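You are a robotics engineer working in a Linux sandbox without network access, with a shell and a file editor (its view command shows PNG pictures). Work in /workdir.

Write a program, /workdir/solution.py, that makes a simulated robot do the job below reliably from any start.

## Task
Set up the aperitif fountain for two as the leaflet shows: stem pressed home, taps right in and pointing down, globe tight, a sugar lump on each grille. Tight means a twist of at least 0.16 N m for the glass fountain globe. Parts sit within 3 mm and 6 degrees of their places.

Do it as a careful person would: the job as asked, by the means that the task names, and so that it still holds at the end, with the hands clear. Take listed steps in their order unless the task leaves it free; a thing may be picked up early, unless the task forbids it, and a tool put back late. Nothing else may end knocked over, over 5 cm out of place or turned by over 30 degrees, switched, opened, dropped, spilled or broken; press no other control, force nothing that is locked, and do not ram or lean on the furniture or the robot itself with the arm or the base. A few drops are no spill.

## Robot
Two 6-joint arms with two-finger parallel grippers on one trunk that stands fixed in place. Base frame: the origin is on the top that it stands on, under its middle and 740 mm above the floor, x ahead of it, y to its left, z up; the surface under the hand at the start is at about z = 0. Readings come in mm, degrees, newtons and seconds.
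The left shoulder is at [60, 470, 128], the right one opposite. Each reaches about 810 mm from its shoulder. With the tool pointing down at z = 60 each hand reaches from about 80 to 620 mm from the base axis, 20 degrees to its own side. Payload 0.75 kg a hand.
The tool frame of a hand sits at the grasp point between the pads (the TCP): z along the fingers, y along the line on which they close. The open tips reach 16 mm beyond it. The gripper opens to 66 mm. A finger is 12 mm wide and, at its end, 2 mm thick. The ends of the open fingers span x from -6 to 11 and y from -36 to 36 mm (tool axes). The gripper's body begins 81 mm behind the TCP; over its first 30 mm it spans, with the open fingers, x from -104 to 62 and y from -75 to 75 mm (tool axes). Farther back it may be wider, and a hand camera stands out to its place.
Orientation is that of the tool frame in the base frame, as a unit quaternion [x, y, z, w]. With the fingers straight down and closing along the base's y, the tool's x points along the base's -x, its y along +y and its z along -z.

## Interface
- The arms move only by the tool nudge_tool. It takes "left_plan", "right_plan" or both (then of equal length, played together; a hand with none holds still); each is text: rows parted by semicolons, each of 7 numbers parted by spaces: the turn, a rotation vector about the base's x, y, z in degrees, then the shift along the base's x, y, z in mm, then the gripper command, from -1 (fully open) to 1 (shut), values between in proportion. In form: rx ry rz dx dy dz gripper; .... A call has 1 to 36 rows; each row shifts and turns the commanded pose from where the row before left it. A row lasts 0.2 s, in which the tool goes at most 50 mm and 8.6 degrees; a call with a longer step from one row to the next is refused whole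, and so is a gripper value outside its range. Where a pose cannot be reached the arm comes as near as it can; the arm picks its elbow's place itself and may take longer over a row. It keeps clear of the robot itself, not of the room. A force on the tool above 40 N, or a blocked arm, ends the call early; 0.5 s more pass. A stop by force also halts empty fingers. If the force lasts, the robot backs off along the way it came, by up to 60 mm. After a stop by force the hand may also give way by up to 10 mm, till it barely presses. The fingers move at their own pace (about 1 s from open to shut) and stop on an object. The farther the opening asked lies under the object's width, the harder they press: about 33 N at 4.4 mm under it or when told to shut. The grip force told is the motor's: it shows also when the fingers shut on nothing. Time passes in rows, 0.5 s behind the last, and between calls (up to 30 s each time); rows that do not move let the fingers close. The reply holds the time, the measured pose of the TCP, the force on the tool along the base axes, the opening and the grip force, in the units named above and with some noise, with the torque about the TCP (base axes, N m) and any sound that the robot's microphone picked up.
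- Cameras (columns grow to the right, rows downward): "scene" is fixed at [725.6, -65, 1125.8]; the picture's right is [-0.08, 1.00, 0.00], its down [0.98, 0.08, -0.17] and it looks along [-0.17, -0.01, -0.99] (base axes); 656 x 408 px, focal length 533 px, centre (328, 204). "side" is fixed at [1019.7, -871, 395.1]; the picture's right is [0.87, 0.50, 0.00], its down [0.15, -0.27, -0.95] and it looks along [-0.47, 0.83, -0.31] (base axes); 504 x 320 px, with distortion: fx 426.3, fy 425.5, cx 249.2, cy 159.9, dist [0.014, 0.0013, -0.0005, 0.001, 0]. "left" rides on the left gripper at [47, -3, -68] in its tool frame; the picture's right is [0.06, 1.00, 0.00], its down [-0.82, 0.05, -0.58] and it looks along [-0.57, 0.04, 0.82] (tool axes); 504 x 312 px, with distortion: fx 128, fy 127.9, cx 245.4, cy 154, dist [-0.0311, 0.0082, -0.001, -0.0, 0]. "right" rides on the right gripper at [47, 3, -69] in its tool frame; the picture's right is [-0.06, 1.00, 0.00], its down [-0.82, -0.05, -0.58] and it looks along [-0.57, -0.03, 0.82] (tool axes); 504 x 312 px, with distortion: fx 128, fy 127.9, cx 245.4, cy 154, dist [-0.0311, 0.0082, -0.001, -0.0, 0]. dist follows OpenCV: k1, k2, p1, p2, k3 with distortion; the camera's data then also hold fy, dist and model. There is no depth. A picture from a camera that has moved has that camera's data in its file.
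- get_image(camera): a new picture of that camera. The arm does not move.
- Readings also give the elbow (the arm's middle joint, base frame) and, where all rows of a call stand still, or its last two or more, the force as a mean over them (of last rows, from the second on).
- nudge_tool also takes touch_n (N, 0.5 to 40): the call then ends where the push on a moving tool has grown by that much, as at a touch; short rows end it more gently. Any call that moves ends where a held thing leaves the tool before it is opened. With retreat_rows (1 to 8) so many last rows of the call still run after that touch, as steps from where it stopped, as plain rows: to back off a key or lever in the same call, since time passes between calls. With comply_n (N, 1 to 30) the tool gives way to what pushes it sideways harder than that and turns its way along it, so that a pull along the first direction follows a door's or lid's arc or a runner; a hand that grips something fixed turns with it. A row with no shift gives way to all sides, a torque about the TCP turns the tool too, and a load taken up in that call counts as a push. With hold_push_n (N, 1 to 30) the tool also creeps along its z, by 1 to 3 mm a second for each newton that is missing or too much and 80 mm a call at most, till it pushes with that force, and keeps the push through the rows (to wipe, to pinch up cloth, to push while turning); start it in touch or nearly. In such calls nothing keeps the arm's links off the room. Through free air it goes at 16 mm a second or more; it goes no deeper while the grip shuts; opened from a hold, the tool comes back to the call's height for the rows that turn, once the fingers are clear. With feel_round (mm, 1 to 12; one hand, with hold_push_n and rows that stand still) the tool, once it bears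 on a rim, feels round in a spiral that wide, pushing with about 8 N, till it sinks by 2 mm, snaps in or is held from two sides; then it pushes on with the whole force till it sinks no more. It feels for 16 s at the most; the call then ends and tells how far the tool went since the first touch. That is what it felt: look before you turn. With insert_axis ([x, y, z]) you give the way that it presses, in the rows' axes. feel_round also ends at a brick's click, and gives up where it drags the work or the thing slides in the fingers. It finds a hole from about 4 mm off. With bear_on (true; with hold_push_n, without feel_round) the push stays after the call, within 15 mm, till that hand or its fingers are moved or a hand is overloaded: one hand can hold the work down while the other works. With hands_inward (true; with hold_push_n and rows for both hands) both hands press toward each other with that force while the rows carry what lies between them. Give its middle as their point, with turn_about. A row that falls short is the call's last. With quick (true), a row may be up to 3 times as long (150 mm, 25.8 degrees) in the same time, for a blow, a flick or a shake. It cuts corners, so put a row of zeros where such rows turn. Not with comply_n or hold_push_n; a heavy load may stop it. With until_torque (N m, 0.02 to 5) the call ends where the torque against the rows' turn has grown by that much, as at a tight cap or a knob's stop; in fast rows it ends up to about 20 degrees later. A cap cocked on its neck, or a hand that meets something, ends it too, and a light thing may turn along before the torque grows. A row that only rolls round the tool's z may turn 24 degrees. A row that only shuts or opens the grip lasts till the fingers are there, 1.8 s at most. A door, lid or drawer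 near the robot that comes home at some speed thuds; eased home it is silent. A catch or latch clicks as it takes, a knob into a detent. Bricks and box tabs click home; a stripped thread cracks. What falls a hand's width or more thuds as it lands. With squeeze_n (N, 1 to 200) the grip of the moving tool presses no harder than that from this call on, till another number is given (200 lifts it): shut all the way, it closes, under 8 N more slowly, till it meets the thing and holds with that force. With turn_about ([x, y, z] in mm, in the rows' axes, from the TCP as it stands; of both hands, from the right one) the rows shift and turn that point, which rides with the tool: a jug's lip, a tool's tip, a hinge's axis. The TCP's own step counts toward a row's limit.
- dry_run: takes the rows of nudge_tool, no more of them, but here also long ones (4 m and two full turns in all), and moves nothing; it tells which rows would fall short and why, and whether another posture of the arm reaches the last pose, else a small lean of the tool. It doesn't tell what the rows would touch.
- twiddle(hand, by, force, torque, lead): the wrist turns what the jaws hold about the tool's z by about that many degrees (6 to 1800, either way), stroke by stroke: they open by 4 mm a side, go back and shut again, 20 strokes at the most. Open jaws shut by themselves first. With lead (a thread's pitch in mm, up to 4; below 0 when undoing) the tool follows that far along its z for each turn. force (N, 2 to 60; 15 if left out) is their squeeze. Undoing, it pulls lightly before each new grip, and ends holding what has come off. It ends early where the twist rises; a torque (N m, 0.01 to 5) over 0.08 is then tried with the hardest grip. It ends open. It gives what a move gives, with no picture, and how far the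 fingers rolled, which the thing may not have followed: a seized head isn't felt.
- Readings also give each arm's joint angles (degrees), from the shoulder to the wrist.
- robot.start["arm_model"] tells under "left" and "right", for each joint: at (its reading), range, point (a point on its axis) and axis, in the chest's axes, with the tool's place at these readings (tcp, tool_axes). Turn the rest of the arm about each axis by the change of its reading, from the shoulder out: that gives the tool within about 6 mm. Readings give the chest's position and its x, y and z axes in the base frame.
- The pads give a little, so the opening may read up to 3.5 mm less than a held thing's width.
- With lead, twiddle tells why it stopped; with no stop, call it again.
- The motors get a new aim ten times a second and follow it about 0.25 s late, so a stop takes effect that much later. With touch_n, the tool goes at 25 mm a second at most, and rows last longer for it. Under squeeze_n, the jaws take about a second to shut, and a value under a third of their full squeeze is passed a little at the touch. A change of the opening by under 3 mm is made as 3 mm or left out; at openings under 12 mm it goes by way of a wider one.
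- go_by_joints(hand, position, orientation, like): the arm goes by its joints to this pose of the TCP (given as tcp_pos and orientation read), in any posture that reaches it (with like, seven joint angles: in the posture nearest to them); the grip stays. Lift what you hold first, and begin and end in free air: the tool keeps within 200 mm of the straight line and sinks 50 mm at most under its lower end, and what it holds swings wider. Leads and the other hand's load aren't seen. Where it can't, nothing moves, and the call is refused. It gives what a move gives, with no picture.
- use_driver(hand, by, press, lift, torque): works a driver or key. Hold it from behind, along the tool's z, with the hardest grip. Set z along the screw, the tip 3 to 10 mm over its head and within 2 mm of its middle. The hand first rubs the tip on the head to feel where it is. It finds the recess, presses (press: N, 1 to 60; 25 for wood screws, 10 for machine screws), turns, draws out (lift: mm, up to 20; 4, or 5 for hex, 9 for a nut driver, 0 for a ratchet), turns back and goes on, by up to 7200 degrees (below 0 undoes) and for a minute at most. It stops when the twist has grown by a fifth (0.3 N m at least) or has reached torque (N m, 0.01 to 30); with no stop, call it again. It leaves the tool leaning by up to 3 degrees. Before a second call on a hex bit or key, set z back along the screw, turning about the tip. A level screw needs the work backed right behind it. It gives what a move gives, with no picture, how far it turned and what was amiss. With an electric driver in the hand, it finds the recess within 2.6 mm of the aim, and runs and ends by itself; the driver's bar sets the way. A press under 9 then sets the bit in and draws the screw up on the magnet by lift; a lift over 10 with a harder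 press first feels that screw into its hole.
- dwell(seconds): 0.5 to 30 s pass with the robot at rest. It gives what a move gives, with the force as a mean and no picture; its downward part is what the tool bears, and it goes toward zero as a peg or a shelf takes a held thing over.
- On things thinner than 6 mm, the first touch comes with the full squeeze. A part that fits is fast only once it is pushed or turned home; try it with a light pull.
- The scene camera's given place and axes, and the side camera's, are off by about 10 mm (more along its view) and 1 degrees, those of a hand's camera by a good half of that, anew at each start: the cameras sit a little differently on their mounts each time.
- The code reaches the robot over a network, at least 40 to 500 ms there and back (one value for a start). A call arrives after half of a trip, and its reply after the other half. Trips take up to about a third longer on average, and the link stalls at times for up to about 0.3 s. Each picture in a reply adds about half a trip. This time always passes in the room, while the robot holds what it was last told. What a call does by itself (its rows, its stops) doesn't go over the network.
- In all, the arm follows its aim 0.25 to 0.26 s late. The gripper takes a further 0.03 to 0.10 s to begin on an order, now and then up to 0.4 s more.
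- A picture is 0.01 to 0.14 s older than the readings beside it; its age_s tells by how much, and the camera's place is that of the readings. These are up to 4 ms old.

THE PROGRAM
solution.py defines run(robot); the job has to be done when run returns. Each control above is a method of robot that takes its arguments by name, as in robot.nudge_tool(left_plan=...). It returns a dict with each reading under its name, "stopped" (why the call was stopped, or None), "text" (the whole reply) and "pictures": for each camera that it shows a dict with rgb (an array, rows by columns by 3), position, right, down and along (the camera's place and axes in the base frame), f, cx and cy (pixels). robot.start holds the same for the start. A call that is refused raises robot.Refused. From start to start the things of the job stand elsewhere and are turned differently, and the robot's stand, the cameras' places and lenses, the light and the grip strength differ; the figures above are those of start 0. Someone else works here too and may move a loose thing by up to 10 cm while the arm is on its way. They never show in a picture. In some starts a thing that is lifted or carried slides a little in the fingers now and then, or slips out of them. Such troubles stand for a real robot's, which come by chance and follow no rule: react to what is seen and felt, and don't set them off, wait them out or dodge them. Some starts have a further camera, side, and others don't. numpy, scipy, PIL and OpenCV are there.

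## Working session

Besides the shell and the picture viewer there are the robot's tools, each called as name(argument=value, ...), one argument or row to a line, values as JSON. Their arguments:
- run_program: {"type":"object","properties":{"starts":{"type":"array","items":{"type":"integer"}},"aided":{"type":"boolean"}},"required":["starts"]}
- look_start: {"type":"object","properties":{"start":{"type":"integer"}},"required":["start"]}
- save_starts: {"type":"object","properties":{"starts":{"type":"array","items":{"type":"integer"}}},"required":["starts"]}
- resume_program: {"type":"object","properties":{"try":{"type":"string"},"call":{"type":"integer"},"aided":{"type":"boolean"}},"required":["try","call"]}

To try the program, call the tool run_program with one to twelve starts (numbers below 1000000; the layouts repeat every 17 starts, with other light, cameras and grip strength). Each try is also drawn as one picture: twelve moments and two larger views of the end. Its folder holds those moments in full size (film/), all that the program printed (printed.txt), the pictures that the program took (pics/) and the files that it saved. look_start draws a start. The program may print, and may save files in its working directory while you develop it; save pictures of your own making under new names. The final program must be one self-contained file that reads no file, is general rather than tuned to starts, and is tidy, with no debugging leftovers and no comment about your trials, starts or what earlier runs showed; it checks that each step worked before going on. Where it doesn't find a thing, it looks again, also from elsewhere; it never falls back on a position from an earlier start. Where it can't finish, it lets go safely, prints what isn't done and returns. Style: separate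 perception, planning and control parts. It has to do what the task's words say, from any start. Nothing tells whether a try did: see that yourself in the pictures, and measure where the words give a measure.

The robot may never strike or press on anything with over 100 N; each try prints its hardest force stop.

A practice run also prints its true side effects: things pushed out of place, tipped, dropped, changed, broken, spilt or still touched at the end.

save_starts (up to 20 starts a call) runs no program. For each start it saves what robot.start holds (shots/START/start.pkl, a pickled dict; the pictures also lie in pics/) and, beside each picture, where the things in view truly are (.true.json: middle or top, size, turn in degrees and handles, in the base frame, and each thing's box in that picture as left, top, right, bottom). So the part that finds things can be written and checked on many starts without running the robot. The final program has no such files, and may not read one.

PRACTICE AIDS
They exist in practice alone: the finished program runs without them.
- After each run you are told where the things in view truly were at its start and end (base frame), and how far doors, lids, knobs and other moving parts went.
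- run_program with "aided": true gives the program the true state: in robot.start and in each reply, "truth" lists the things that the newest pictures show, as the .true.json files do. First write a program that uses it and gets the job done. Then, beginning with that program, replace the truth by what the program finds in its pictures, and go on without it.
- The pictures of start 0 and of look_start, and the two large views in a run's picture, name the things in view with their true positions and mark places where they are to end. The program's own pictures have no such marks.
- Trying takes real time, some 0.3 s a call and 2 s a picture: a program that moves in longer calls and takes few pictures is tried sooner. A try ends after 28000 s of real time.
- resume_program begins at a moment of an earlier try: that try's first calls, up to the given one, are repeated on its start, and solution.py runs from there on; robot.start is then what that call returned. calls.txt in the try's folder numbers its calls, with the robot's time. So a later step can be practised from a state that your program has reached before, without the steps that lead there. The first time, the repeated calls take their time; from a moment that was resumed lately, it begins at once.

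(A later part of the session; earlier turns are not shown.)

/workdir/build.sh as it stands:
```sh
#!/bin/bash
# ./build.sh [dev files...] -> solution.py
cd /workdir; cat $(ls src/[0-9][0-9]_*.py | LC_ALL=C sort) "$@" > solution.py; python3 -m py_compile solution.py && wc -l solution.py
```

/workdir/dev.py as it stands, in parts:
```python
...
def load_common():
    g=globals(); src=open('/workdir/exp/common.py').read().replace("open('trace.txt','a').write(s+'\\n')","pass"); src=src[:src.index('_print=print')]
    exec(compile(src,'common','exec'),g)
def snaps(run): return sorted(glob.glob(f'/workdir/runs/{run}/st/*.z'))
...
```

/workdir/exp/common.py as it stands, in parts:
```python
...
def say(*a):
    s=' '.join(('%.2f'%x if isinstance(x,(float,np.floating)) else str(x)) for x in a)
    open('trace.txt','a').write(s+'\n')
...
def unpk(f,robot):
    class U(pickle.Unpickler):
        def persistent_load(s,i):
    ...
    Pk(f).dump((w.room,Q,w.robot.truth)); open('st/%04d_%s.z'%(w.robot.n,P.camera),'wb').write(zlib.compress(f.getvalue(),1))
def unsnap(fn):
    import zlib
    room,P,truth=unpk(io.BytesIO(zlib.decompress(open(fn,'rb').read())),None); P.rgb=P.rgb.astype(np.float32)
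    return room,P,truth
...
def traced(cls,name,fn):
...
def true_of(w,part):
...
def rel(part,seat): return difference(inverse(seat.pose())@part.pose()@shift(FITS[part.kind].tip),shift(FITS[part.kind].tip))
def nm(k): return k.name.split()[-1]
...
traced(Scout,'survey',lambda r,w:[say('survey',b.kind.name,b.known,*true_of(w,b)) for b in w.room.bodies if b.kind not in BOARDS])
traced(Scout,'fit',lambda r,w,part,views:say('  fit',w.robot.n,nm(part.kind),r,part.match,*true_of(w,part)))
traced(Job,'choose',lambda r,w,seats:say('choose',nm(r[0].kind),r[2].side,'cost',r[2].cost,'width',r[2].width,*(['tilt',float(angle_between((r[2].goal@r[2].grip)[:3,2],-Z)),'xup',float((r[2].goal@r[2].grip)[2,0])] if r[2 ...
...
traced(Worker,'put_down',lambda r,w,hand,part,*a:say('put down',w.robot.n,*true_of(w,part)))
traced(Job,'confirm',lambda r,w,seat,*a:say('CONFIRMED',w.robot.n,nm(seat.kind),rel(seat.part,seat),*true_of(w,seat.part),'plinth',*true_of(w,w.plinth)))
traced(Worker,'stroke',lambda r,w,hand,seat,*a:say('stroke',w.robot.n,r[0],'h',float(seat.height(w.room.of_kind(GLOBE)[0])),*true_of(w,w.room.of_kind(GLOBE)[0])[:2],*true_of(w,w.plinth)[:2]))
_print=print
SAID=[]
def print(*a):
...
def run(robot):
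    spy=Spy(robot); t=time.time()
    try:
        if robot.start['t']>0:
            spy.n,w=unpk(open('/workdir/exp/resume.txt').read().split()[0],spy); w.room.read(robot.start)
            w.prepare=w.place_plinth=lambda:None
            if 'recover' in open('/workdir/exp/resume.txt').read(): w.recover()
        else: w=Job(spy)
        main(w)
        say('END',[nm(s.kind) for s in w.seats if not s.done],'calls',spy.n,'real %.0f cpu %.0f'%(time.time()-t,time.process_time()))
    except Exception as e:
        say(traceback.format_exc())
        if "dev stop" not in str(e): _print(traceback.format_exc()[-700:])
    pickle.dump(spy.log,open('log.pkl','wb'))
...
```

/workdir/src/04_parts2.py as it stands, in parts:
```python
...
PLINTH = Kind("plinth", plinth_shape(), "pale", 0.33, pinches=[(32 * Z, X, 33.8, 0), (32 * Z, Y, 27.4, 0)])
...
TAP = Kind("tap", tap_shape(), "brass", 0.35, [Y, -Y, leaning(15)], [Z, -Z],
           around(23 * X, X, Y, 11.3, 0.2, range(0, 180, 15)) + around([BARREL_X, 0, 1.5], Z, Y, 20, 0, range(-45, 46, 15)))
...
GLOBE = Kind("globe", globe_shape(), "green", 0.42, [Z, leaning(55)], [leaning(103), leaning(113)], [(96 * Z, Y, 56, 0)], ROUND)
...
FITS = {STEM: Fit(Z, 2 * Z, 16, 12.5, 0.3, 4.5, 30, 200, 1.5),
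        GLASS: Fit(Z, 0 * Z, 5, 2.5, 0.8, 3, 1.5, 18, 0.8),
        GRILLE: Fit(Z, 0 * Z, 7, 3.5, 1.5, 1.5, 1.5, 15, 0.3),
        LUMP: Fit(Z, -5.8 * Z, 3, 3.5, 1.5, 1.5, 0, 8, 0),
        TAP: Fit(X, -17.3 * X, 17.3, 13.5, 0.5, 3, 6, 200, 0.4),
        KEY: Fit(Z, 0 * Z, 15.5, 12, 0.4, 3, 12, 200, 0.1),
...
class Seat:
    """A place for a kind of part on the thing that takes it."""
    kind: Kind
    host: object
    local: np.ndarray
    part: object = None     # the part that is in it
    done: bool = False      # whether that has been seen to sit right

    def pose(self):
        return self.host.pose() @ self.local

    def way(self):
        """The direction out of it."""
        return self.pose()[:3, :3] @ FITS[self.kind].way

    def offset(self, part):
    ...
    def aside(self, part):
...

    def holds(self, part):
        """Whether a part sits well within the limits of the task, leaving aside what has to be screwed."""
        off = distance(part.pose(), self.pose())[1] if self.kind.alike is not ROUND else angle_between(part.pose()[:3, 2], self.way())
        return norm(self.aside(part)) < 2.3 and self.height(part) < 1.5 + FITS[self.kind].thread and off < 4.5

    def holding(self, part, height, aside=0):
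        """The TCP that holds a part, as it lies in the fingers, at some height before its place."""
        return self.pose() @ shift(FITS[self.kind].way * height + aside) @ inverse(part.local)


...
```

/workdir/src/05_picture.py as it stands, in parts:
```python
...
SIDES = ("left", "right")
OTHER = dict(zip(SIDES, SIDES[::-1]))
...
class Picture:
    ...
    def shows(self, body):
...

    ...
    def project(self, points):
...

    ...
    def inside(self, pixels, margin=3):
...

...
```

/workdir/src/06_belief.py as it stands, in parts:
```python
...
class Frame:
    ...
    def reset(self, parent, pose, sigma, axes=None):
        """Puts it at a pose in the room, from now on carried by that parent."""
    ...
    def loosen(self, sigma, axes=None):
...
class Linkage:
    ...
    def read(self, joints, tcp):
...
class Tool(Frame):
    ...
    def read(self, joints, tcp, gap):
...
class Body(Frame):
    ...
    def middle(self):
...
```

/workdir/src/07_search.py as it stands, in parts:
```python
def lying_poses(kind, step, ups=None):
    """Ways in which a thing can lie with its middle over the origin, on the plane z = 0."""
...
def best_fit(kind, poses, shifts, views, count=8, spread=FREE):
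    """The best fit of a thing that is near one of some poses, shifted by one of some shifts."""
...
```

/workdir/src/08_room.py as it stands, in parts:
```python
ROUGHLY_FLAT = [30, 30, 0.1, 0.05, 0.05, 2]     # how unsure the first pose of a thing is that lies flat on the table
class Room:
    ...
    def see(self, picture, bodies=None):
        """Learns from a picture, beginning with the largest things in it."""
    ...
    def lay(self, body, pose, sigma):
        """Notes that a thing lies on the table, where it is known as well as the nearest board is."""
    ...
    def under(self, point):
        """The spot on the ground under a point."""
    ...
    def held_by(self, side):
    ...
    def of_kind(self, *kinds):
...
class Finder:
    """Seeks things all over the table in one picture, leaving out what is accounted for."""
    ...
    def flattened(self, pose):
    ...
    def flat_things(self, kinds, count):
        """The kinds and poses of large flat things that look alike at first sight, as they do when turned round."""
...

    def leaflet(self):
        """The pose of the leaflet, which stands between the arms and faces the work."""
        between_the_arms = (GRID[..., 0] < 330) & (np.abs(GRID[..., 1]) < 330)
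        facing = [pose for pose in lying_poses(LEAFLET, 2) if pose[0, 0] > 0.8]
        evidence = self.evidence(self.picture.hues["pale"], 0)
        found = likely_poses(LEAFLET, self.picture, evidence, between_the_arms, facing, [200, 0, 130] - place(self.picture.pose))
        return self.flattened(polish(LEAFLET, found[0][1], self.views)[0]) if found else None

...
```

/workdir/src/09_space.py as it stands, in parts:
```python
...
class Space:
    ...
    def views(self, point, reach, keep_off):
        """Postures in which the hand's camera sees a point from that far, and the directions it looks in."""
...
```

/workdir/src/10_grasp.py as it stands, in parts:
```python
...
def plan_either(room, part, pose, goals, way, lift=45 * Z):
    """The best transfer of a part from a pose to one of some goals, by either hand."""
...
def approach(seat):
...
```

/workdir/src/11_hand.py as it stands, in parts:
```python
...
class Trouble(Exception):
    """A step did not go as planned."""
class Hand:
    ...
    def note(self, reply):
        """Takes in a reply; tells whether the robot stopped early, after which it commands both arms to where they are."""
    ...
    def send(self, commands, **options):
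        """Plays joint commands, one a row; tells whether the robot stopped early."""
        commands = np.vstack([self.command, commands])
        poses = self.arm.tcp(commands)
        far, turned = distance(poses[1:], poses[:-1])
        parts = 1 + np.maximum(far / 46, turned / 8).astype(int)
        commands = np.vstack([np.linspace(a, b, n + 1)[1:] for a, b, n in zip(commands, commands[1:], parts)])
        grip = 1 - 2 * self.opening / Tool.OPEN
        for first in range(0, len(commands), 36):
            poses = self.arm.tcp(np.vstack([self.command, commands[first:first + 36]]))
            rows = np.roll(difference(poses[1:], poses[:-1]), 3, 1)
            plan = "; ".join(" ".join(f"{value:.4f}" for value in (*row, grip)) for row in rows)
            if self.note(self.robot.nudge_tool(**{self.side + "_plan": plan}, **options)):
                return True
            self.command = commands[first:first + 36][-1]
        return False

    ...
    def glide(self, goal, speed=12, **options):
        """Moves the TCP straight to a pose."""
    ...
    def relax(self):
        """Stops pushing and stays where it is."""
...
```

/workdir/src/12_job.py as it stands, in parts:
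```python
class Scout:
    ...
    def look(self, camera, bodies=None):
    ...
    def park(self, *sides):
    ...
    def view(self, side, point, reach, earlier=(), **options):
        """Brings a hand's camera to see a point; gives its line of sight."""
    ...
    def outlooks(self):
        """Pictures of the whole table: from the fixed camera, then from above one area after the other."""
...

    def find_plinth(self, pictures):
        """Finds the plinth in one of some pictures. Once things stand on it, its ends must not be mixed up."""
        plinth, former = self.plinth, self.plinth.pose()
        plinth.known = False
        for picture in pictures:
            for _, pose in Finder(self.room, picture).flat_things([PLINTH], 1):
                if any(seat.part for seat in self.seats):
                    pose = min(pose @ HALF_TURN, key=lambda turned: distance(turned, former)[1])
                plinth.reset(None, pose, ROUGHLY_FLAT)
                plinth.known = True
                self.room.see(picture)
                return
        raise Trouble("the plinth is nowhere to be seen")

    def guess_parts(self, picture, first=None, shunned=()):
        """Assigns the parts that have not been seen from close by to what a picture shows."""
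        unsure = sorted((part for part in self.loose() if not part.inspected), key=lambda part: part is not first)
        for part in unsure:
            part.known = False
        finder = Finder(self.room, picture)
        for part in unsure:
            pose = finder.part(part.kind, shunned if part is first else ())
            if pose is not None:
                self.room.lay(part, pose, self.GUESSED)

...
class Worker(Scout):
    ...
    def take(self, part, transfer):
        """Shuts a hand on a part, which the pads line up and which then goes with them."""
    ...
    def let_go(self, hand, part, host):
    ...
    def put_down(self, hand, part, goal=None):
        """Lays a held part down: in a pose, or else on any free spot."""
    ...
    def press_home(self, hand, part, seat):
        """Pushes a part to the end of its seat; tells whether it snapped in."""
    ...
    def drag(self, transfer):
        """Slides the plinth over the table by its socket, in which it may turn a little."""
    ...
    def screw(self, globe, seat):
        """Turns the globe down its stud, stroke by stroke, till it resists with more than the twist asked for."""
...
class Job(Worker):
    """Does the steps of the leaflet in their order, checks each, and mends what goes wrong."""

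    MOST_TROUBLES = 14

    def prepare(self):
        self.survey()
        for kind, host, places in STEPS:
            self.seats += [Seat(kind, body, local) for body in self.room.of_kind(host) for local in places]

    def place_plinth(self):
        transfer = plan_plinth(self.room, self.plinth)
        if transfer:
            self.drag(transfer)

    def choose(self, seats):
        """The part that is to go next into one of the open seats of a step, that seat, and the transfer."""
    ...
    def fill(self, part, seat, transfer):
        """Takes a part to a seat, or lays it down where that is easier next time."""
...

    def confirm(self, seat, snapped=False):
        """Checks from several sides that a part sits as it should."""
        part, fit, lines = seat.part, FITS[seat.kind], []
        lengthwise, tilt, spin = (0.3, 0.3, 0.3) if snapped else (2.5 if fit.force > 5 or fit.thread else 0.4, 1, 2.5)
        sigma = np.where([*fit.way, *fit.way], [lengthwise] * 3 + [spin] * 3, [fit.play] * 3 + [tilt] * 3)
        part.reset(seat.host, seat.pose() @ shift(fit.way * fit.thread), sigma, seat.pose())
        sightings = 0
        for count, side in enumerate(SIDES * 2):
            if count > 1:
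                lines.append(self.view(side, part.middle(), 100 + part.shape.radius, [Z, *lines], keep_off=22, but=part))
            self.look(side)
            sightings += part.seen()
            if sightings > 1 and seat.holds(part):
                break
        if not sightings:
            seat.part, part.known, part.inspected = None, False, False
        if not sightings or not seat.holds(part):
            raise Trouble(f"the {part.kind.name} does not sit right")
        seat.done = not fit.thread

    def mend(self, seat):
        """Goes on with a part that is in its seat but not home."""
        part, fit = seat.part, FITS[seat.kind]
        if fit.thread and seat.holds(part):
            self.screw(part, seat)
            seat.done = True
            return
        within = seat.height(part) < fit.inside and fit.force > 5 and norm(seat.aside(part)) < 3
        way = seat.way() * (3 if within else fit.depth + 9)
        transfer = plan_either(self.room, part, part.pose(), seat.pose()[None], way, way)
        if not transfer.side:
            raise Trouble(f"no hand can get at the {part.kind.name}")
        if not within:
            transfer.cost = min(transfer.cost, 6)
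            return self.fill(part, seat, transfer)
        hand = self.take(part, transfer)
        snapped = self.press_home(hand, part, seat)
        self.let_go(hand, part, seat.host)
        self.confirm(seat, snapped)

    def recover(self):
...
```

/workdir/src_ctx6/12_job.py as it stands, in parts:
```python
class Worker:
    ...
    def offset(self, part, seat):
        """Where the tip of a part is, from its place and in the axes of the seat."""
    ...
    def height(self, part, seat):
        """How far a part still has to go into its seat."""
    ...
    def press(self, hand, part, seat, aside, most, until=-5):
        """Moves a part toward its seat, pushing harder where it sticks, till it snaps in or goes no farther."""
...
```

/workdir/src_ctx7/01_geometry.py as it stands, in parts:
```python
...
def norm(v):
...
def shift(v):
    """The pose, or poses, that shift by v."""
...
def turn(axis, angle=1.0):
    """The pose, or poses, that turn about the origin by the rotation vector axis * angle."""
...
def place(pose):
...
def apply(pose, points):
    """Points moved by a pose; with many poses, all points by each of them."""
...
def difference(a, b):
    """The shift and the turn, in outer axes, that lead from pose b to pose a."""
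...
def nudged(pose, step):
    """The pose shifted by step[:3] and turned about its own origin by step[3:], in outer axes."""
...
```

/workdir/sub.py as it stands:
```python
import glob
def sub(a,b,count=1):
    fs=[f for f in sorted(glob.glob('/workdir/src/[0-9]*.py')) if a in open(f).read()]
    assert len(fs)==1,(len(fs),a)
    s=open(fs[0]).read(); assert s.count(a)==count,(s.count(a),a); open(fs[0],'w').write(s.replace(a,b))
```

```bash
cd /workdir && export OMP_NUM_THREADS=1 && python3 - <<'E'
from sub import sub
s=open('src/12_job.py').read()
a=s.index('    def find_plinth'); b=s.index('    def guess_parts')
s=s[:a]+'''    def find_plinth(self, pictures):
        """Finds the plinth in one of some pictures: anywhere while it is bare, else near where it was."""
        plinth, former, laden = self.plinth, self.plinth.pose(), any(seat.part for seat in self.seats)
        for picture in pictures:
            plinth.known = False
            finder = Finder(self.room, picture)
            for pose in [finder.moved(plinth)] if laden else [pose for _, pose in finder.flat_things([PLINTH], 1)]:
                plinth.reset(None, pose, [6, 6, *ROUGHLY_FLAT[2:]] if laden else ROUGHLY_FLAT)
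                plinth.known = True
                self.room.see(picture)
                if picture.shows(plinth):
                    return
                plinth.reset(None, former, ROUGHLY_FLAT)
            plinth.known = laden
        raise Trouble("the plinth is nowhere to be seen")

'''+s[b:]
a=s.index('    def confirm'); 
s=s[:a]+'''    def confirm(self, seat, snapped=False):
        """Checks from several sides how a part sits; the seat is done if it sits as it should."""
        part, fit, lines = seat.part, FITS[seat.kind], []
        lengthwise, tilt, spin = (0.3, 0.3, 0.3) if snapped else (2.5 if fit.force > 5 or fit.thread else 0.4, 1, 2.5)
        sigma = np.where([*fit.way, *fit.way], [lengthwise] * 3 + [spin] * 3, [fit.play] * 3 + [tilt] * 3)
        part.reset(seat.host, seat.pose() @ shift(fit.way * seat.unscrewed), sigma, seat.pose())
        sightings, seat.done = 0, False
        for count, side in enumerate(SIDES * 2):
            if count > 1:
                lines.append(self.view(side, part.middle(), 100 + part.shape.radius, [Z, *lines], keep_off=22, but=part))
            sightings += self.look(side).shows(part)
            if sightings > 1 and seat.holds(part):
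                break
        if not sightings:
            seat.part, part.known, part.inspected = None, False, False
        seat.done = bool(sightings) and seat.holds(part) and not seat.unscrewed

    def review(self):
        """Looks over the fountain from both sides, and checks again each part that does not show in its place."""
        seats, pictures, lines = [seat for seat in self.seats if seat.done], [], [Z]
        for seat in seats:
            seat.part.loosen(np.array([1, 1, 1, 1.5, 1.5, 1.5]) * FITS[seat.kind].play + [*FITS[seat.kind].way * (seat.kind is TAP), 0, 0, 0], seat.pose())
        for side in SIDES:
            self.park(OTHER[side])
            lines.append(self.view(side, apply(self.plinth.pose(), 130 * Z), 170, lines, keep_off=30))
            pictures.append(self.look(side))
        for seat in reversed(seats):
            if not (any(picture.shows(seat.part) for picture in pictures) and seat.holds(seat.part)):
                if not any(other.part and other.rests_on(seat) for other in self.seats):
                    self.confirm(seat)
        self.reviewed = True

    def mend(self, seat):
        """Goes on with a part that is in its seat but not home."""
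        part, fit = seat.part, FITS[seat.kind]
        if seat.unscrewed and seat.holds(part):
            self.screw(part, seat)
            seat.unscrewed, seat.done = 0, True
            return
        seat.mendings += 1
        if seat.mendings > self.MOST_MENDINGS:
            raise Trouble(f"the {part.kind.name} does not sit right")
        within = seat.height(part) < fit.inside and fit.force > 5 and norm(seat.aside(part)) < 3
        way = seat.way() * (3 if within else fit.depth + 9)
        transfer = plan_either(self.room, part, part.pose(), seat.pose()[None], way, way)
        if not transfer.side:
            raise Trouble(f"no hand can get at the {part.kind.name}")
        if not within:
            transfer.cost = min(transfer.cost, 6)
            return self.fill(part, seat, transfer)
        hand = self.take(part, transfer)
        snapped = self.press_home(hand, part, seat)
        self.let_go(hand, part, seat.host)
        self.confirm(seat, snapped)

    def empty(self, hand):
        """Lays down what a hand holds, or notes where it may have fallen."""
        hand.relax()
        part = self.room.held_by(hand.side)
        if part and hand.tool.gap < 3:
            self.room.lay(part, shift(self.room.under(part.middle())) @ lying_poses(part.kind, 360)[0], self.GUESSED)
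            hand.weight, self.reviewed = 0, False
        elif part is self.plinth:
            self.let_go(hand, part, None)
        elif part:
            self.park(OTHER[hand.side])
            seat = min((seat for seat in self.seats if seat.kind is part.kind), key=lambda seat: norm(seat.offset(part)))
            if norm(seat.offset(part)) < norm(approach(seat)):
                hand.glide(shift(approach(seat) - seat.way() * seat.height(part)) @ hand.tool.pose(), 6, free=False)
            self.put_down(hand, part)

    def recover(self):
        """Empties the hands, takes them out of the way, and sees whether the plinth is where it was."""
        for hand in self.hands.values():
            self.empty(hand)
        self.park(*SIDES)
        if not self.look("scene").shows(self.plinth):
            self.find_plinth(self.outlooks())

    def advance(self):
        """Does the next thing that is to be done; tells whether there was any."""
        undone = [seat for seat in self.seats if not seat.done]
        seats = [seat for seat in undone if seat.kind is undone[0].kind]
        begun = [seat for seat in seats if seat.part]
        if not self.plinth_placed:
            self.place_plinth()
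        elif not self.reviewed and not begun and all(seat.kind is GLOBE for seat in seats):
            self.review()
        elif seats:
            self.reviewed = self.reviewed and seats[0].kind is GLOBE and not begun
            self.mend(begun[0]) if begun else self.fill(*self.choose(seats))
        else:
            return False
        return True

    def withdraw(self):
        """Leaves with empty hands: what cannot be laid on a free spot is lowered where it is."""
        for hand in self.hands.values():
            with contextlib.suppress(Trouble):
                self.empty(hand)
            part = self.room.held_by(hand.side)
            with contextlib.suppress(Trouble):
                if part:
                    hand.press(shift(-Z * apply(part.pose(), part.shape.hull)[:, 2].min()) @ hand.tool.pose(), Z, hand.pinch, 1.5, lead=8)
                    self.let_go(hand, part, None)
        for side in SIDES:
            with contextlib.suppress(Trouble):
                self.park(side)

    def run(self):
        troubled = False
        for _ in range(self.MOST_TROUBLES):
            try:
                if not self.seats:
                    self.prepare()
                elif troubled:
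                    self.recover()
                while self.advance():
                    pass
                break
            except Trouble as trouble:
                print(f"Trouble: {trouble}.")
                troubled = True
        self.withdraw()
        undone = [seat.kind.name for seat in self.seats if not seat.done] if self.seats else ["everything"]
        print("Not done: " + ", ".join(undone) + "." if undone else "The fountain is set up.")


def run(robot):
    Job(robot).run()
'''
open('src/12_job.py','w').write(s)
sub('''    MOST_TROUBLES = 14

    def prepare(self):
''','''    MOST_TROUBLES, MOST_MENDINGS = 16, 4

    def __init__(self, robot):
        super().__init__(robot)
        self.plinth_placed = self.reviewed = False

    def prepare(self):
''')
sub("self.seats += [Seat(kind, body, local) for","self.seats += [Seat(kind, body, local, FITS[kind].thread) for")
sub('''        if transfer:
            self.drag(transfer)
''','''        if transfer:
            self.drag(transfer)
        self.plinth_placed = True
''')
sub('''    part: object = None     # the part that is in it
    done: bool = False      # whether that has been seen to sit right
''','''    unscrewed: float = 0    # how much of the way is still to be screwed
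    part: object = None     # the part that is in it
    done: bool = False      # whether that has been seen to sit right
    mendings: int = 0       # how often it had to be put right
''')
sub("self.height(part) < 1.5 + FITS[self.kind].thread and off < 4.5","self.height(part) < 1.5 + self.unscrewed and off < 4.5")
sub('''    def holding(self, part, height, aside=0):''','''    def rests_on(self, other):
        """Whether its part stands on that of another seat."""
        return self.host is other.host and norm((place(self.local) - place(other.local))[:2]) < 1 and self.local[2, 3] > other.local[2, 3]

    def holding(self, part, height, aside=0):''')
sub('''    def leaflet(self):
''','''    def moved(self, body):
        """The pose of a flat thing that may have been pushed over the table by a hand's width."""
        steps = np.arange(-108, 109, 4)
        blockers = [blocker for blocker in self.views[0][1] if norm(place(blocker[1]) - body.middle()) > 200]
        poses = body.pose() @ turn(Z, np.arange(-30, 31, 3))
        return self.flattened(best_fit(body.kind, poses, np.array(list(itertools.product(steps, steps, [0]))), [(self.picture, blockers)], 3)[0])

    def leaflet(self):
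''')
sub('''            if self.note(self.robot.nudge_tool(**{self.side + "_plan": plan}, **options)):
                return True
''','''            try:
                reply = self.robot.nudge_tool(**{self.side + "_plan": plan}, **options)
            except self.robot.Refused as refusal:
                raise Trouble(f"the robot refused a move ({refusal})") from None
            if self.note(reply):
                return True
''')
s=open('exp/common.py').read()
s=s.replace("w.prepare=w.place_plinth=lambda:None","w.plinth_placed=True; w.__dict__.setdefault('reviewed',False)\n            for st in w.seats: st.__dict__.setdefault('unscrewed',FITS[st.kind].thread)")
s=s.replace("say('CONFIRMED',w.robot.n,nm(seat.kind),rel(seat.part,seat),*true_of(w,seat.part),'plinth',*true_of(w,w.plinth))","say('CONFIRM',w.robot.n,nm(seat.kind),seat.done,*([rel(seat.part,seat).round(1),*true_of(w,seat.part)[:3],'plinth',*true_of(w,w.plinth)[:2]] if seat.part else []))")
s=s.replace("_print=print","traced(Job,'review',lambda r,w:say('REVIEW',w.robot.n,*['%s%s'%(nm(s.kind),rel(s.part,s).round(1)) for s in w.seats if s.part]))\n_print=print")
s=s.replace("def unsnap(fn):\n    import zlib\n    room,P,truth=unpk(io.BytesIO(zlib.decompress(open(fn,'rb').read())),None);","def unsnap(fn):\n    import zlib\n    room,P,truth=unpk(io.BytesIO(zlib.decompress(open(fn,'rb').read())),None); P.matches={};")
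open('exp/common.py','w').write(s)
E
cat > t12.py <<'E'
exec(open('/workdir/dev.py').read()); load_common()
fs=[f for f in snaps('025_start1') if 'scene' in f][1:2]+[f for f in snaps('025_start1') if 646<int(f.split('/')[-1][:4])<656]
for f in fs:
  for off in ([0]*6,[60,-70,0,0,0,20]):
    room,P,T=unsnap(f); pl=room.of_kind(PLINTH)[0]; before=pl.pose(); pl.local=nudged(pl.local,off); pl.known=False; t=time.time()
    pose=Finder(room,P).moved(pl); pl.reset(None,pose,[6,6,*ROUGHLY_FLAT[2:]]); pl.known=True; room.see(P)
    print(f[-14:],difference(pl.pose(),before)[[0,1,5]],pl.match,round(time.time()-t,1))
E
python3 t12.py
```

```text
t/0666_scene.z [-1.88 13.83  2.49] 0.7168302324243159 2.9
t/0666_scene.z [-1.86 13.83  2.49] 0.7160491251266206 2.5
st/0648_left.z [-109.43  -53.49   27.12] 0.5735536901775314 0.5
st/0648_left.z [ 138.73 -184.08   -9.81] 0.14131881854365735 2.0
t/0649_right.z [57.99 73.46  3.01] 0.24741152795177412 1.1
t/0649_right.z [69.91 40.14 27.28] 0.21417054642217873 0.7
st/0654_left.z [-11.38 -18.72  -4.46] 0.464416279058718 1.8
st/0654_left.z [22.15  8.92 65.14] 0.35445039160966474 1.7
```

```bash
cd /workdir && export OMP_NUM_THREADS=1 && python3 - <<'E'
from sub import sub
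sub('''                if picture.shows(plinth):
                    return
''','''                if picture.matches[plinth] > 0.45 and picture.inside(picture.project(apply(plinth.pose(), plinth.shape.hull))).mean() > 0.8:
                    return
''')
sub('''        self.park(*SIDES)
        if not self.look("scene").shows(self.plinth):
''','''        self.park(*SIDES)
        self.plinth.loosen([3, 3, 0, 0, 0, 1.5])
        if self.look("scene").matches[self.plinth] < 0.5:
''')
sub('''            seat.part.loosen(np.array([1, 1, 1, 1.5, 1.5, 1.5]) * FITS[seat.kind].play + [*FITS[seat.kind].way * (seat.kind is TAP), 0, 0, 0], seat.pose())
''','''            seat.part.loosen([1.2, 0, 0, 0, 0, 0] if seat.kind is TAP else np.array([1, 1, 0.3, 1, 1, 2]) * FITS[seat.kind].play, seat.pose())
''')
E
./build.sh exp/common.py
```

```text
2715 solution.py
```

run_program(
  starts=[0,3,4,6],
  aided=true,
)

```text
start 0: the program ran to its end; ended at 79 s after 30 calls; force stops 0; side effects: none; picture: runs/026_start0/film.png
truly, at the start (base frame, mm): marble fountain plinth middle [503.0, -35.0, 19.0], turned 3.0 degrees; aperitif glass middle [577.0, -513.0, 45.0], turned -8.0 degrees; sugar grille middle [628.0, -313.0, 16.0], turned 164.0 degrees; sugar lump middle [620.0, -410.0, 14.0], turned 123.0 degrees; brass fountain tap middle [546.0, -332.0, 28.0], turned -100.0 degrees; black tap key middle [440.0, -380.0, 23.0], turned -89.0 degrees; aperitif glass middle [520.0, 124.0, 49.0], turned 52.0 degrees; sugar grille middle [648.0, 263.0, 16.0], turned 133.0 degrees; sugar lump middle [616.0, 410.0, 10.0], turned 39.0 degrees; brass fountain tap middle [561.0, 256.0, 18.0], turned 51.0 degrees; black tap key middle [432.0, 319.0, 23.0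], turned 96.0 degrees; fountain stem middle [456.0, 272.0, 23.0], turned 65.0 degrees; glass fountain globe middle [331.0, -225.0, 43.0], turned -145.0 degrees; aperitif fountain leaflet middle [185.0, 53.0, 133.0], turned 85.0 degrees; board with fountain globe middle [520.0, -335.0, 15.0], turned 80.0 degrees; board with fountain stem middle [519.0, 253.0, 15.0], turned 88.0 degrees
truly, at the end (base frame, mm): marble fountain plinth middle [479.0, -40.0, 19.0], turned -20.0 degrees; aperitif glass middle [577.0, -513.0, 45.0], turned -8.0 degrees; sugar grille middle [628.0, -313.0, 16.0], turned 164.0 degrees; sugar lump middle [620.0, -410.0, 14.0], turned 123.0 degrees; brass fountain tap middle [546.0, -332.0, 28.0], turned -100.0 degrees; black tap key middle [440.0, -380.0, 23.0], turned -89.0 degrees; aperitif glass middle [520.0, 124.0, 49.0], turned 52.0 degrees; sugar grille middle [648.0, 263.0, 16.0], turned 133.0 degrees; sugar lump middle [616.0, 410.0, 10.0], turned 39.0 degrees; brass fountain tap middle [561.0, 256.0, 18.0], turned 51.0 degrees; black tap key middle [432.0, 319.0, 23.0], turned 96.0 degrees; fountain stem middle [456.0, 272.0, 23.0], turned 65.0 degrees; glass fountain globe middle [331.0, -225.0, 43.0], turned -145.0 degrees; board with fountain stem middle [519.0, 253.0, 15.0], turned 88.0 degrees; aperitif fountain leaflet middle [185.0, 53.0, 133.0], turned 85.0 degrees; striped t-shirt middle [326.0, -626.0, 31.0], its own corners (two of the hem, then the upper outer ends) [[292.0, -598.0, 2.0], [350.0, -609.0, 1.0], [412.0, -594.0, 1.0], [278.0, -663.0, 1.0]], the middle of its top edge [391.0, -645.0, 19.0], 20% lying open
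l(*self.choose(seats))
                                                 ~~~~~~~~~~~^^^^^^^
  File "solution.py", line 2651, in g
    r=f(*a,**k); fn(r,*a,**k); return r
  File "solution.py", line 2418, in choose
    self.locate(part)
    ~~~~~~~~~~~^^^^^^
  File "solution.py", line 2142, in locate
    close_up, spot = self.inspect(part), part.middle()
                     ~~~~~~~~~~~~^^^^^^
  File "solution.py", line 2130, in inspect
    if self.fit(part, views, tumbled=True):
       ~~~~~~~~^^^^^^^^^^^^^^^^^^^^^^^^^^^
  File "solution.py", line 2651, in g
    r=f(*a,**k); fn(r,*a,**k); return r
                 ~~^^^^^^^^^^
TypeError: <lambda>() got an unexpected keyword argument 'tumbled'

start 3: the program ran to its end; ended at 72 s after 34 calls; force stops 0; side effects: none; picture: runs/026_start3/film.png
truly, at the start (base frame, mm): marble fountain plinth middle [447.0, 36.0, 19.0], turned -12.0 degrees; aperitif glass middle [512.0, -185.0, 49.0], turned 60.0 degrees; sugar grille middle [639.0, -171.0, 16.0], turned 79.0 degrees; sugar lump middle [595.0, -369.0, 14.0], turned 131.0 degrees; brass fountain tap middle [537.0, -297.0, 28.0], turned -90.0 degrees; black tap key middle [516.0, -478.0, 8.0], turned -10.0 degrees; aperitif glass middle [493.0, 183.0, 49.0], turned 4.0 degrees; sugar grille middle [618.0, 289.0, 16.0], turned 176.0 degrees; sugar lump middle [589.0, 454.0, 11.0], turned 140.0 degrees; brass fountain tap middle [484.0, 411.0, 18.0], turned -60.0 degrees; black tap key middle [577.0, 334.0, 16.0], turned 103.0 degrees; fountain stem middle [404.0, 315.0, 20.0], turned 100.0 degrees; glass fountain globe middle [391.0, -180.0, 60.0], turned 124.0 degrees; striped t-shirt middle [326.0, -576.0, 31.0], its own corners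 (two of the hem, then the upper outer ends) [[292.0, -548.0, 2.0], [350.0, -559.0, 1.0], [412.0, -544.0, 1.0], [278.0, -613.0, 1.0]], the middle of its top edge [390.0, -595.0, 19.0], 20% lying open; aperitif fountain leaflet middle [193.0, -32.0, 133.0], turned 91.0 degrees; board with fountain stem middle [514.0, 305.0, 15.0], turned 87.0 degrees
truly, at the end (base frame, mm): marble fountain plinth middle [445.0, 24.0, 19.0], turned -21.0 degrees; aperitif glass middle [512.0, -185.0, 49.0], turned 60.0 degrees; sugar grille middle [639.0, -171.0, 16.0], turned 79.0 degrees; sugar lump middle [595.0, -369.0, 14.0], turned 131.0 degrees; brass fountain tap middle [537.0, -297.0, 28.0], turned -90.0 degrees; black tap key middle [516.0, -478.0, 8.0], turned -10.0 degrees; aperitif glass middle [493.0, 183.0, 49.0], turned 4.0 degrees; sugar grille middle [618.0, 289.0, 16.0], turned 176.0 degrees; sugar lump middle [589.0, 454.0, 11.0], turned 140.0 degrees; brass fountain tap middle [484.0, 411.0, 18.0], turned -60.0 degrees; black tap key middle [577.0, 334.0, 16.0], turned 103.0 degrees; fountain stem middle [404.0, 315.0, 20.0], turned 100.0 degrees; glass fountain globe middle [391.0, -180.0, 60.0], turned 124.0 degrees; board with fountain stem middle [514.0, 305.0, 15.0], turned 87.0 degrees; striped t-shirt middle [326.0, -576.0, 31.0], its own corners (two of the hem, then the upper outer ends) [[292.0, -548.0, 2.0], [350.0, -559.0, 1.0], [412.0, -544.0, 1.0], [278.0, -613.0, 1.0]], the middle of its top edge [390.0, -595.0, 19.0], 20% lying open; aperitif fountain leaflet middle [193.0, -32.0, 133.0], turned 91.0 degrees
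l(*self.choose(seats))
                                                 ~~~~~~~~~~~^^^^^^^
  File "solution.py", line 2651, in g
    r=f(*a,**k); fn(r,*a,**k); return r
  File "solution.py", line 2418, in choose
    self.locate(part)
    ~~~~~~~~~~~^^^^^^
  File "solution.py", line 2142, in locate
    close_up, spot = self.inspect(part), part.middle()
                     ~~~~~~~~~~~~^^^^^^
  File "solution.py", line 2130, in inspect
    if self.fit(part, views, tumbled=True):
       ~~~~~~~~^^^^^^^^^^^^^^^^^^^^^^^^^^^
  File "solution.py", line 2651, in g
    r=f(*a,**k); fn(r,*a,**k); return r
                 ~~^^^^^^^^^^
TypeError: <lambda>() got an unexpected keyword argument 'tumbled'

start 4: the program ran to its end; ended at 70 s after 28 calls; force stops 0; side effects: none; picture: runs/026_start4/film.png
truly, at the start (base frame, mm): marble fountain plinth middle [491.0, -7.0, 19.0], turned 20.0 degrees; aperitif glass middle [517.0, -180.0, 49.0], turned -59.0 degrees; sugar grille middle [625.0, -291.0, 16.0], turned 61.0 degrees; sugar lump middle [642.0, -359.0, 14.0], turned 40.0 degrees; brass fountain tap middle [508.0, -281.0, 18.0], turned -109.0 degrees; black tap key middle [383.0, -359.0, 23.0], turned -83.0 degrees; aperitif glass middle [545.0, 195.0, 49.0], turned -131.0 degrees; sugar grille middle [657.0, 278.0, 16.0], turned 90.0 degrees; sugar lump middle [635.0, 421.0, 14.0], turned -34.0 degrees; brass fountain tap middle [510.0, 326.0, 24.0], turned 168.0 degrees; black tap key middle [472.0, 402.0, 23.0], turned 79.0 degrees; fountain stem middle [411.0, 326.0, 19.0], turned -109.0 degrees; glass fountain globe middle [272.0, -266.0, 46.0], turned -100.0 degrees; aperitif fountain leaflet middle [165.0, 37.0, 133.0], turned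 90.0 degrees; striped t-shirt middle [326.0, -576.0, 31.0], its own corners (two of the hem, then the upper outer ends) [[292.0, -548.0, 2.0], [350.0, -559.0, 1.0], [412.0, -544.0, 1.0], [278.0, -613.0, 1.0]], the middle of its top edge [391.0, -595.0, 19.0], 20% lying open; board with fountain stem middle [524.0, 300.0, 15.0], turned 89.0 degrees
truly, at the end (base frame, mm): marble fountain plinth middle [491.0, -6.0, 19.0], turned 41.0 degrees; aperitif glass middle [517.0, -180.0, 49.0], turned -59.0 degrees; sugar grille middle [625.0, -291.0, 16.0], turned 61.0 degrees; sugar lump middle [642.0, -359.0, 14.0], turned 40.0 degrees; brass fountain tap middle [508.0, -281.0, 18.0], turned -109.0 degrees; black tap key middle [383.0, -359.0, 23.0], turned -83.0 degrees; aperitif glass middle [545.0, 195.0, 49.0], turned -131.0 degrees; sugar grille middle [657.0, 278.0, 16.0], turned 90.0 degrees; sugar lump middle [635.0, 421.0, 14.0], turned -34.0 degrees; brass fountain tap middle [510.0, 326.0, 24.0], turned 168.0 degrees; black tap key middle [472.0, 402.0, 23.0], turned 79.0 degrees; fountain stem middle [411.0, 326.0, 19.0], turned -109.0 degrees; glass fountain globe middle [272.0, -266.0, 46.0], turned -100.0 degrees; board with fountain stem middle [524.0, 300.0, 15.0], turned 89.0 degrees; striped t-shirt middle [326.0, -576.0, 31.0], its own corners (two of the hem, then the upper outer ends) [[292.0, -548.0, 2.0], [350.0, -559.0, 1.0], [412.0, -544.0, 1.0], [278.0, -613.0, 1.0]], the middle of its top edge [391.0, -595.0, 19.0], 20% lying open; board with fountain globe middle [513.0, -293.0, 15.0], turned 88.0 degrees
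l(*self.choose(seats))
                                                 ~~~~~~~~~~~^^^^^^^
  File "solution.py", line 2651, in g
    r=f(*a,**k); fn(r,*a,**k); return r
  File "solution.py", line 2418, in choose
    self.locate(part)
    ~~~~~~~~~~~^^^^^^
  File "solution.py", line 2142, in locate
    close_up, spot = self.inspect(part), part.middle()
                     ~~~~~~~~~~~~^^^^^^
  File "solution.py", line 2130, in inspect
    if self.fit(part, views, tumbled=True):
       ~~~~~~~~^^^^^^^^^^^^^^^^^^^^^^^^^^^
  File "solution.py", line 2651, in g
    r=f(*a,**k); fn(r,*a,**k); return r
                 ~~^^^^^^^^^^
TypeError: <lambda>() got an unexpected keyword argument 'tumbled'

start 6: the program ran to its end; ended at 82 s after 34 calls; force stops 0; side effects: none; picture: runs/026_start6/film.png
truly, at the start (base frame, mm): marble fountain plinth middle [546.0, 57.0, 19.0], turned 6.0 degrees; aperitif glass middle [599.0, -79.0, 49.0], turned 176.0 degrees; sugar grille middle [603.0, -251.0, 16.0], turned 53.0 degrees; sugar lump middle [608.0, -339.0, 14.0], turned 15.0 degrees; brass fountain tap middle [492.0, -205.0, 18.0], turned -44.0 degrees; black tap key middle [505.0, -285.0, 23.0], turned -143.0 degrees; aperitif glass middle [603.0, 259.0, 46.0], turned 69.0 degrees; sugar grille middle [621.0, 448.0, 16.0], turned -24.0 degrees; sugar lump middle [603.0, 528.0, 14.0], turned 116.0 degrees; brass fountain tap middle [503.0, 395.0, 18.0], turned 45.0 degrees; black tap key middle [441.0, 488.0, 23.0], turned -16.0 degrees; fountain stem middle [377.0, 409.0, 19.0], turned -129.0 degrees; glass fountain globe middle [315.0, -177.0, 44.0], turned 114.0 degrees; aperitif fountain leaflet middle [186.0, -1.0, 133.0], turned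 89.0 degrees; striped t-shirt middle [326.0, -476.0, 31.0], its own corners (two of the hem, then the upper outer ends) [[292.0, -448.0, 2.0], [350.0, -459.0, 1.0], [412.0, -444.0, 1.0], [278.0, -513.0, 1.0]], the middle of its top edge [391.0, -495.0, 19.0], 20% lying open; board with fountain stem middle [510.0, 428.0, 15.0], turned 86.0 degrees
truly, at the end (base frame, mm): marble fountain plinth middle [525.0, 77.0, 19.0], turned 28.0 degrees; aperitif glass middle [599.0, -79.0, 49.0], turned 176.0 degrees; sugar grille middle [603.0, -251.0, 16.0], turned 53.0 degrees; sugar lump middle [608.0, -339.0, 14.0], turned 15.0 degrees; brass fountain tap middle [492.0, -205.0, 18.0], turned -44.0 degrees; black tap key middle [505.0, -285.0, 23.0], turned -143.0 degrees; aperitif glass middle [603.0, 259.0, 46.0], turned 69.0 degrees; sugar grille middle [621.0, 448.0, 16.0], turned -24.0 degrees; sugar lump middle [603.0, 528.0, 14.0], turned 116.0 degrees; brass fountain tap middle [503.0, 395.0, 18.0], turned 45.0 degrees; black tap key middle [441.0, 488.0, 23.0], turned -16.0 degrees; fountain stem middle [377.0, 409.0, 19.0], turned -129.0 degrees; glass fountain globe middle [315.0, -177.0, 44.0], turned 114.0 degrees; board with fountain stem middle [510.0, 428.0, 15.0], turned 86.0 degrees; striped t-shirt middle [326.0, -476.0, 31.0], its own corners (two of the hem, then the upper outer ends) [[292.0, -448.0, 2.0], [350.0, -459.0, 1.0], [412.0, -444.0, 1.0], [278.0, -513.0, 1.0]], the middle of its top edge [391.0, -495.0, 19.0], 20% lying open; board with fountain globe middle [512.0, -205.0, 15.0], turned 90.0 degrees
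l(*self.choose(seats))
                                                 ~~~~~~~~~~~^^^^^^^
  File "solution.py", line 2651, in g
    r=f(*a,**k); fn(r,*a,**k); return r
  File "solution.py", line 2418, in choose
    self.locate(part)
    ~~~~~~~~~~~^^^^^^
  File "solution.py", line 2142, in locate
    close_up, spot = self.inspect(part), part.middle()
                     ~~~~~~~~~~~~^^^^^^
  File "solution.py", line 2130, in inspect
    if self.fit(part, views, tumbled=True):
       ~~~~~~~~^^^^^^^^^^^^^^^^^^^^^^^^^^^
  File "solution.py", line 2651, in g
    r=f(*a,**k); fn(r,*a,**k); return r
                 ~~^^^^^^^^^^
TypeError: <lambda>() got an unexpected keyword argument 'tumbled'
```

```bash
cd /workdir && python3 - <<'E'
s=open('exp/common.py').read()
s=s.replace("        r=f(*a,**k); fn(r,*a,**k); return r\n","        r=f(*a,**k)\n        try: fn(r,*a,**k)\n        except Exception as e: say('LOGERR',name,repr(e))\n        return r\n")
s=s.replace("lambda r,w,part,views:say","lambda r,w,part,views,**k:say").replace("_print(traceback.format_exc()[-700:])","_print(traceback.format_exc()[-250:])")
open('exp/common.py','w').write(s)
E
./build.sh exp/common.py
```

```text
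2718 solution.py
```

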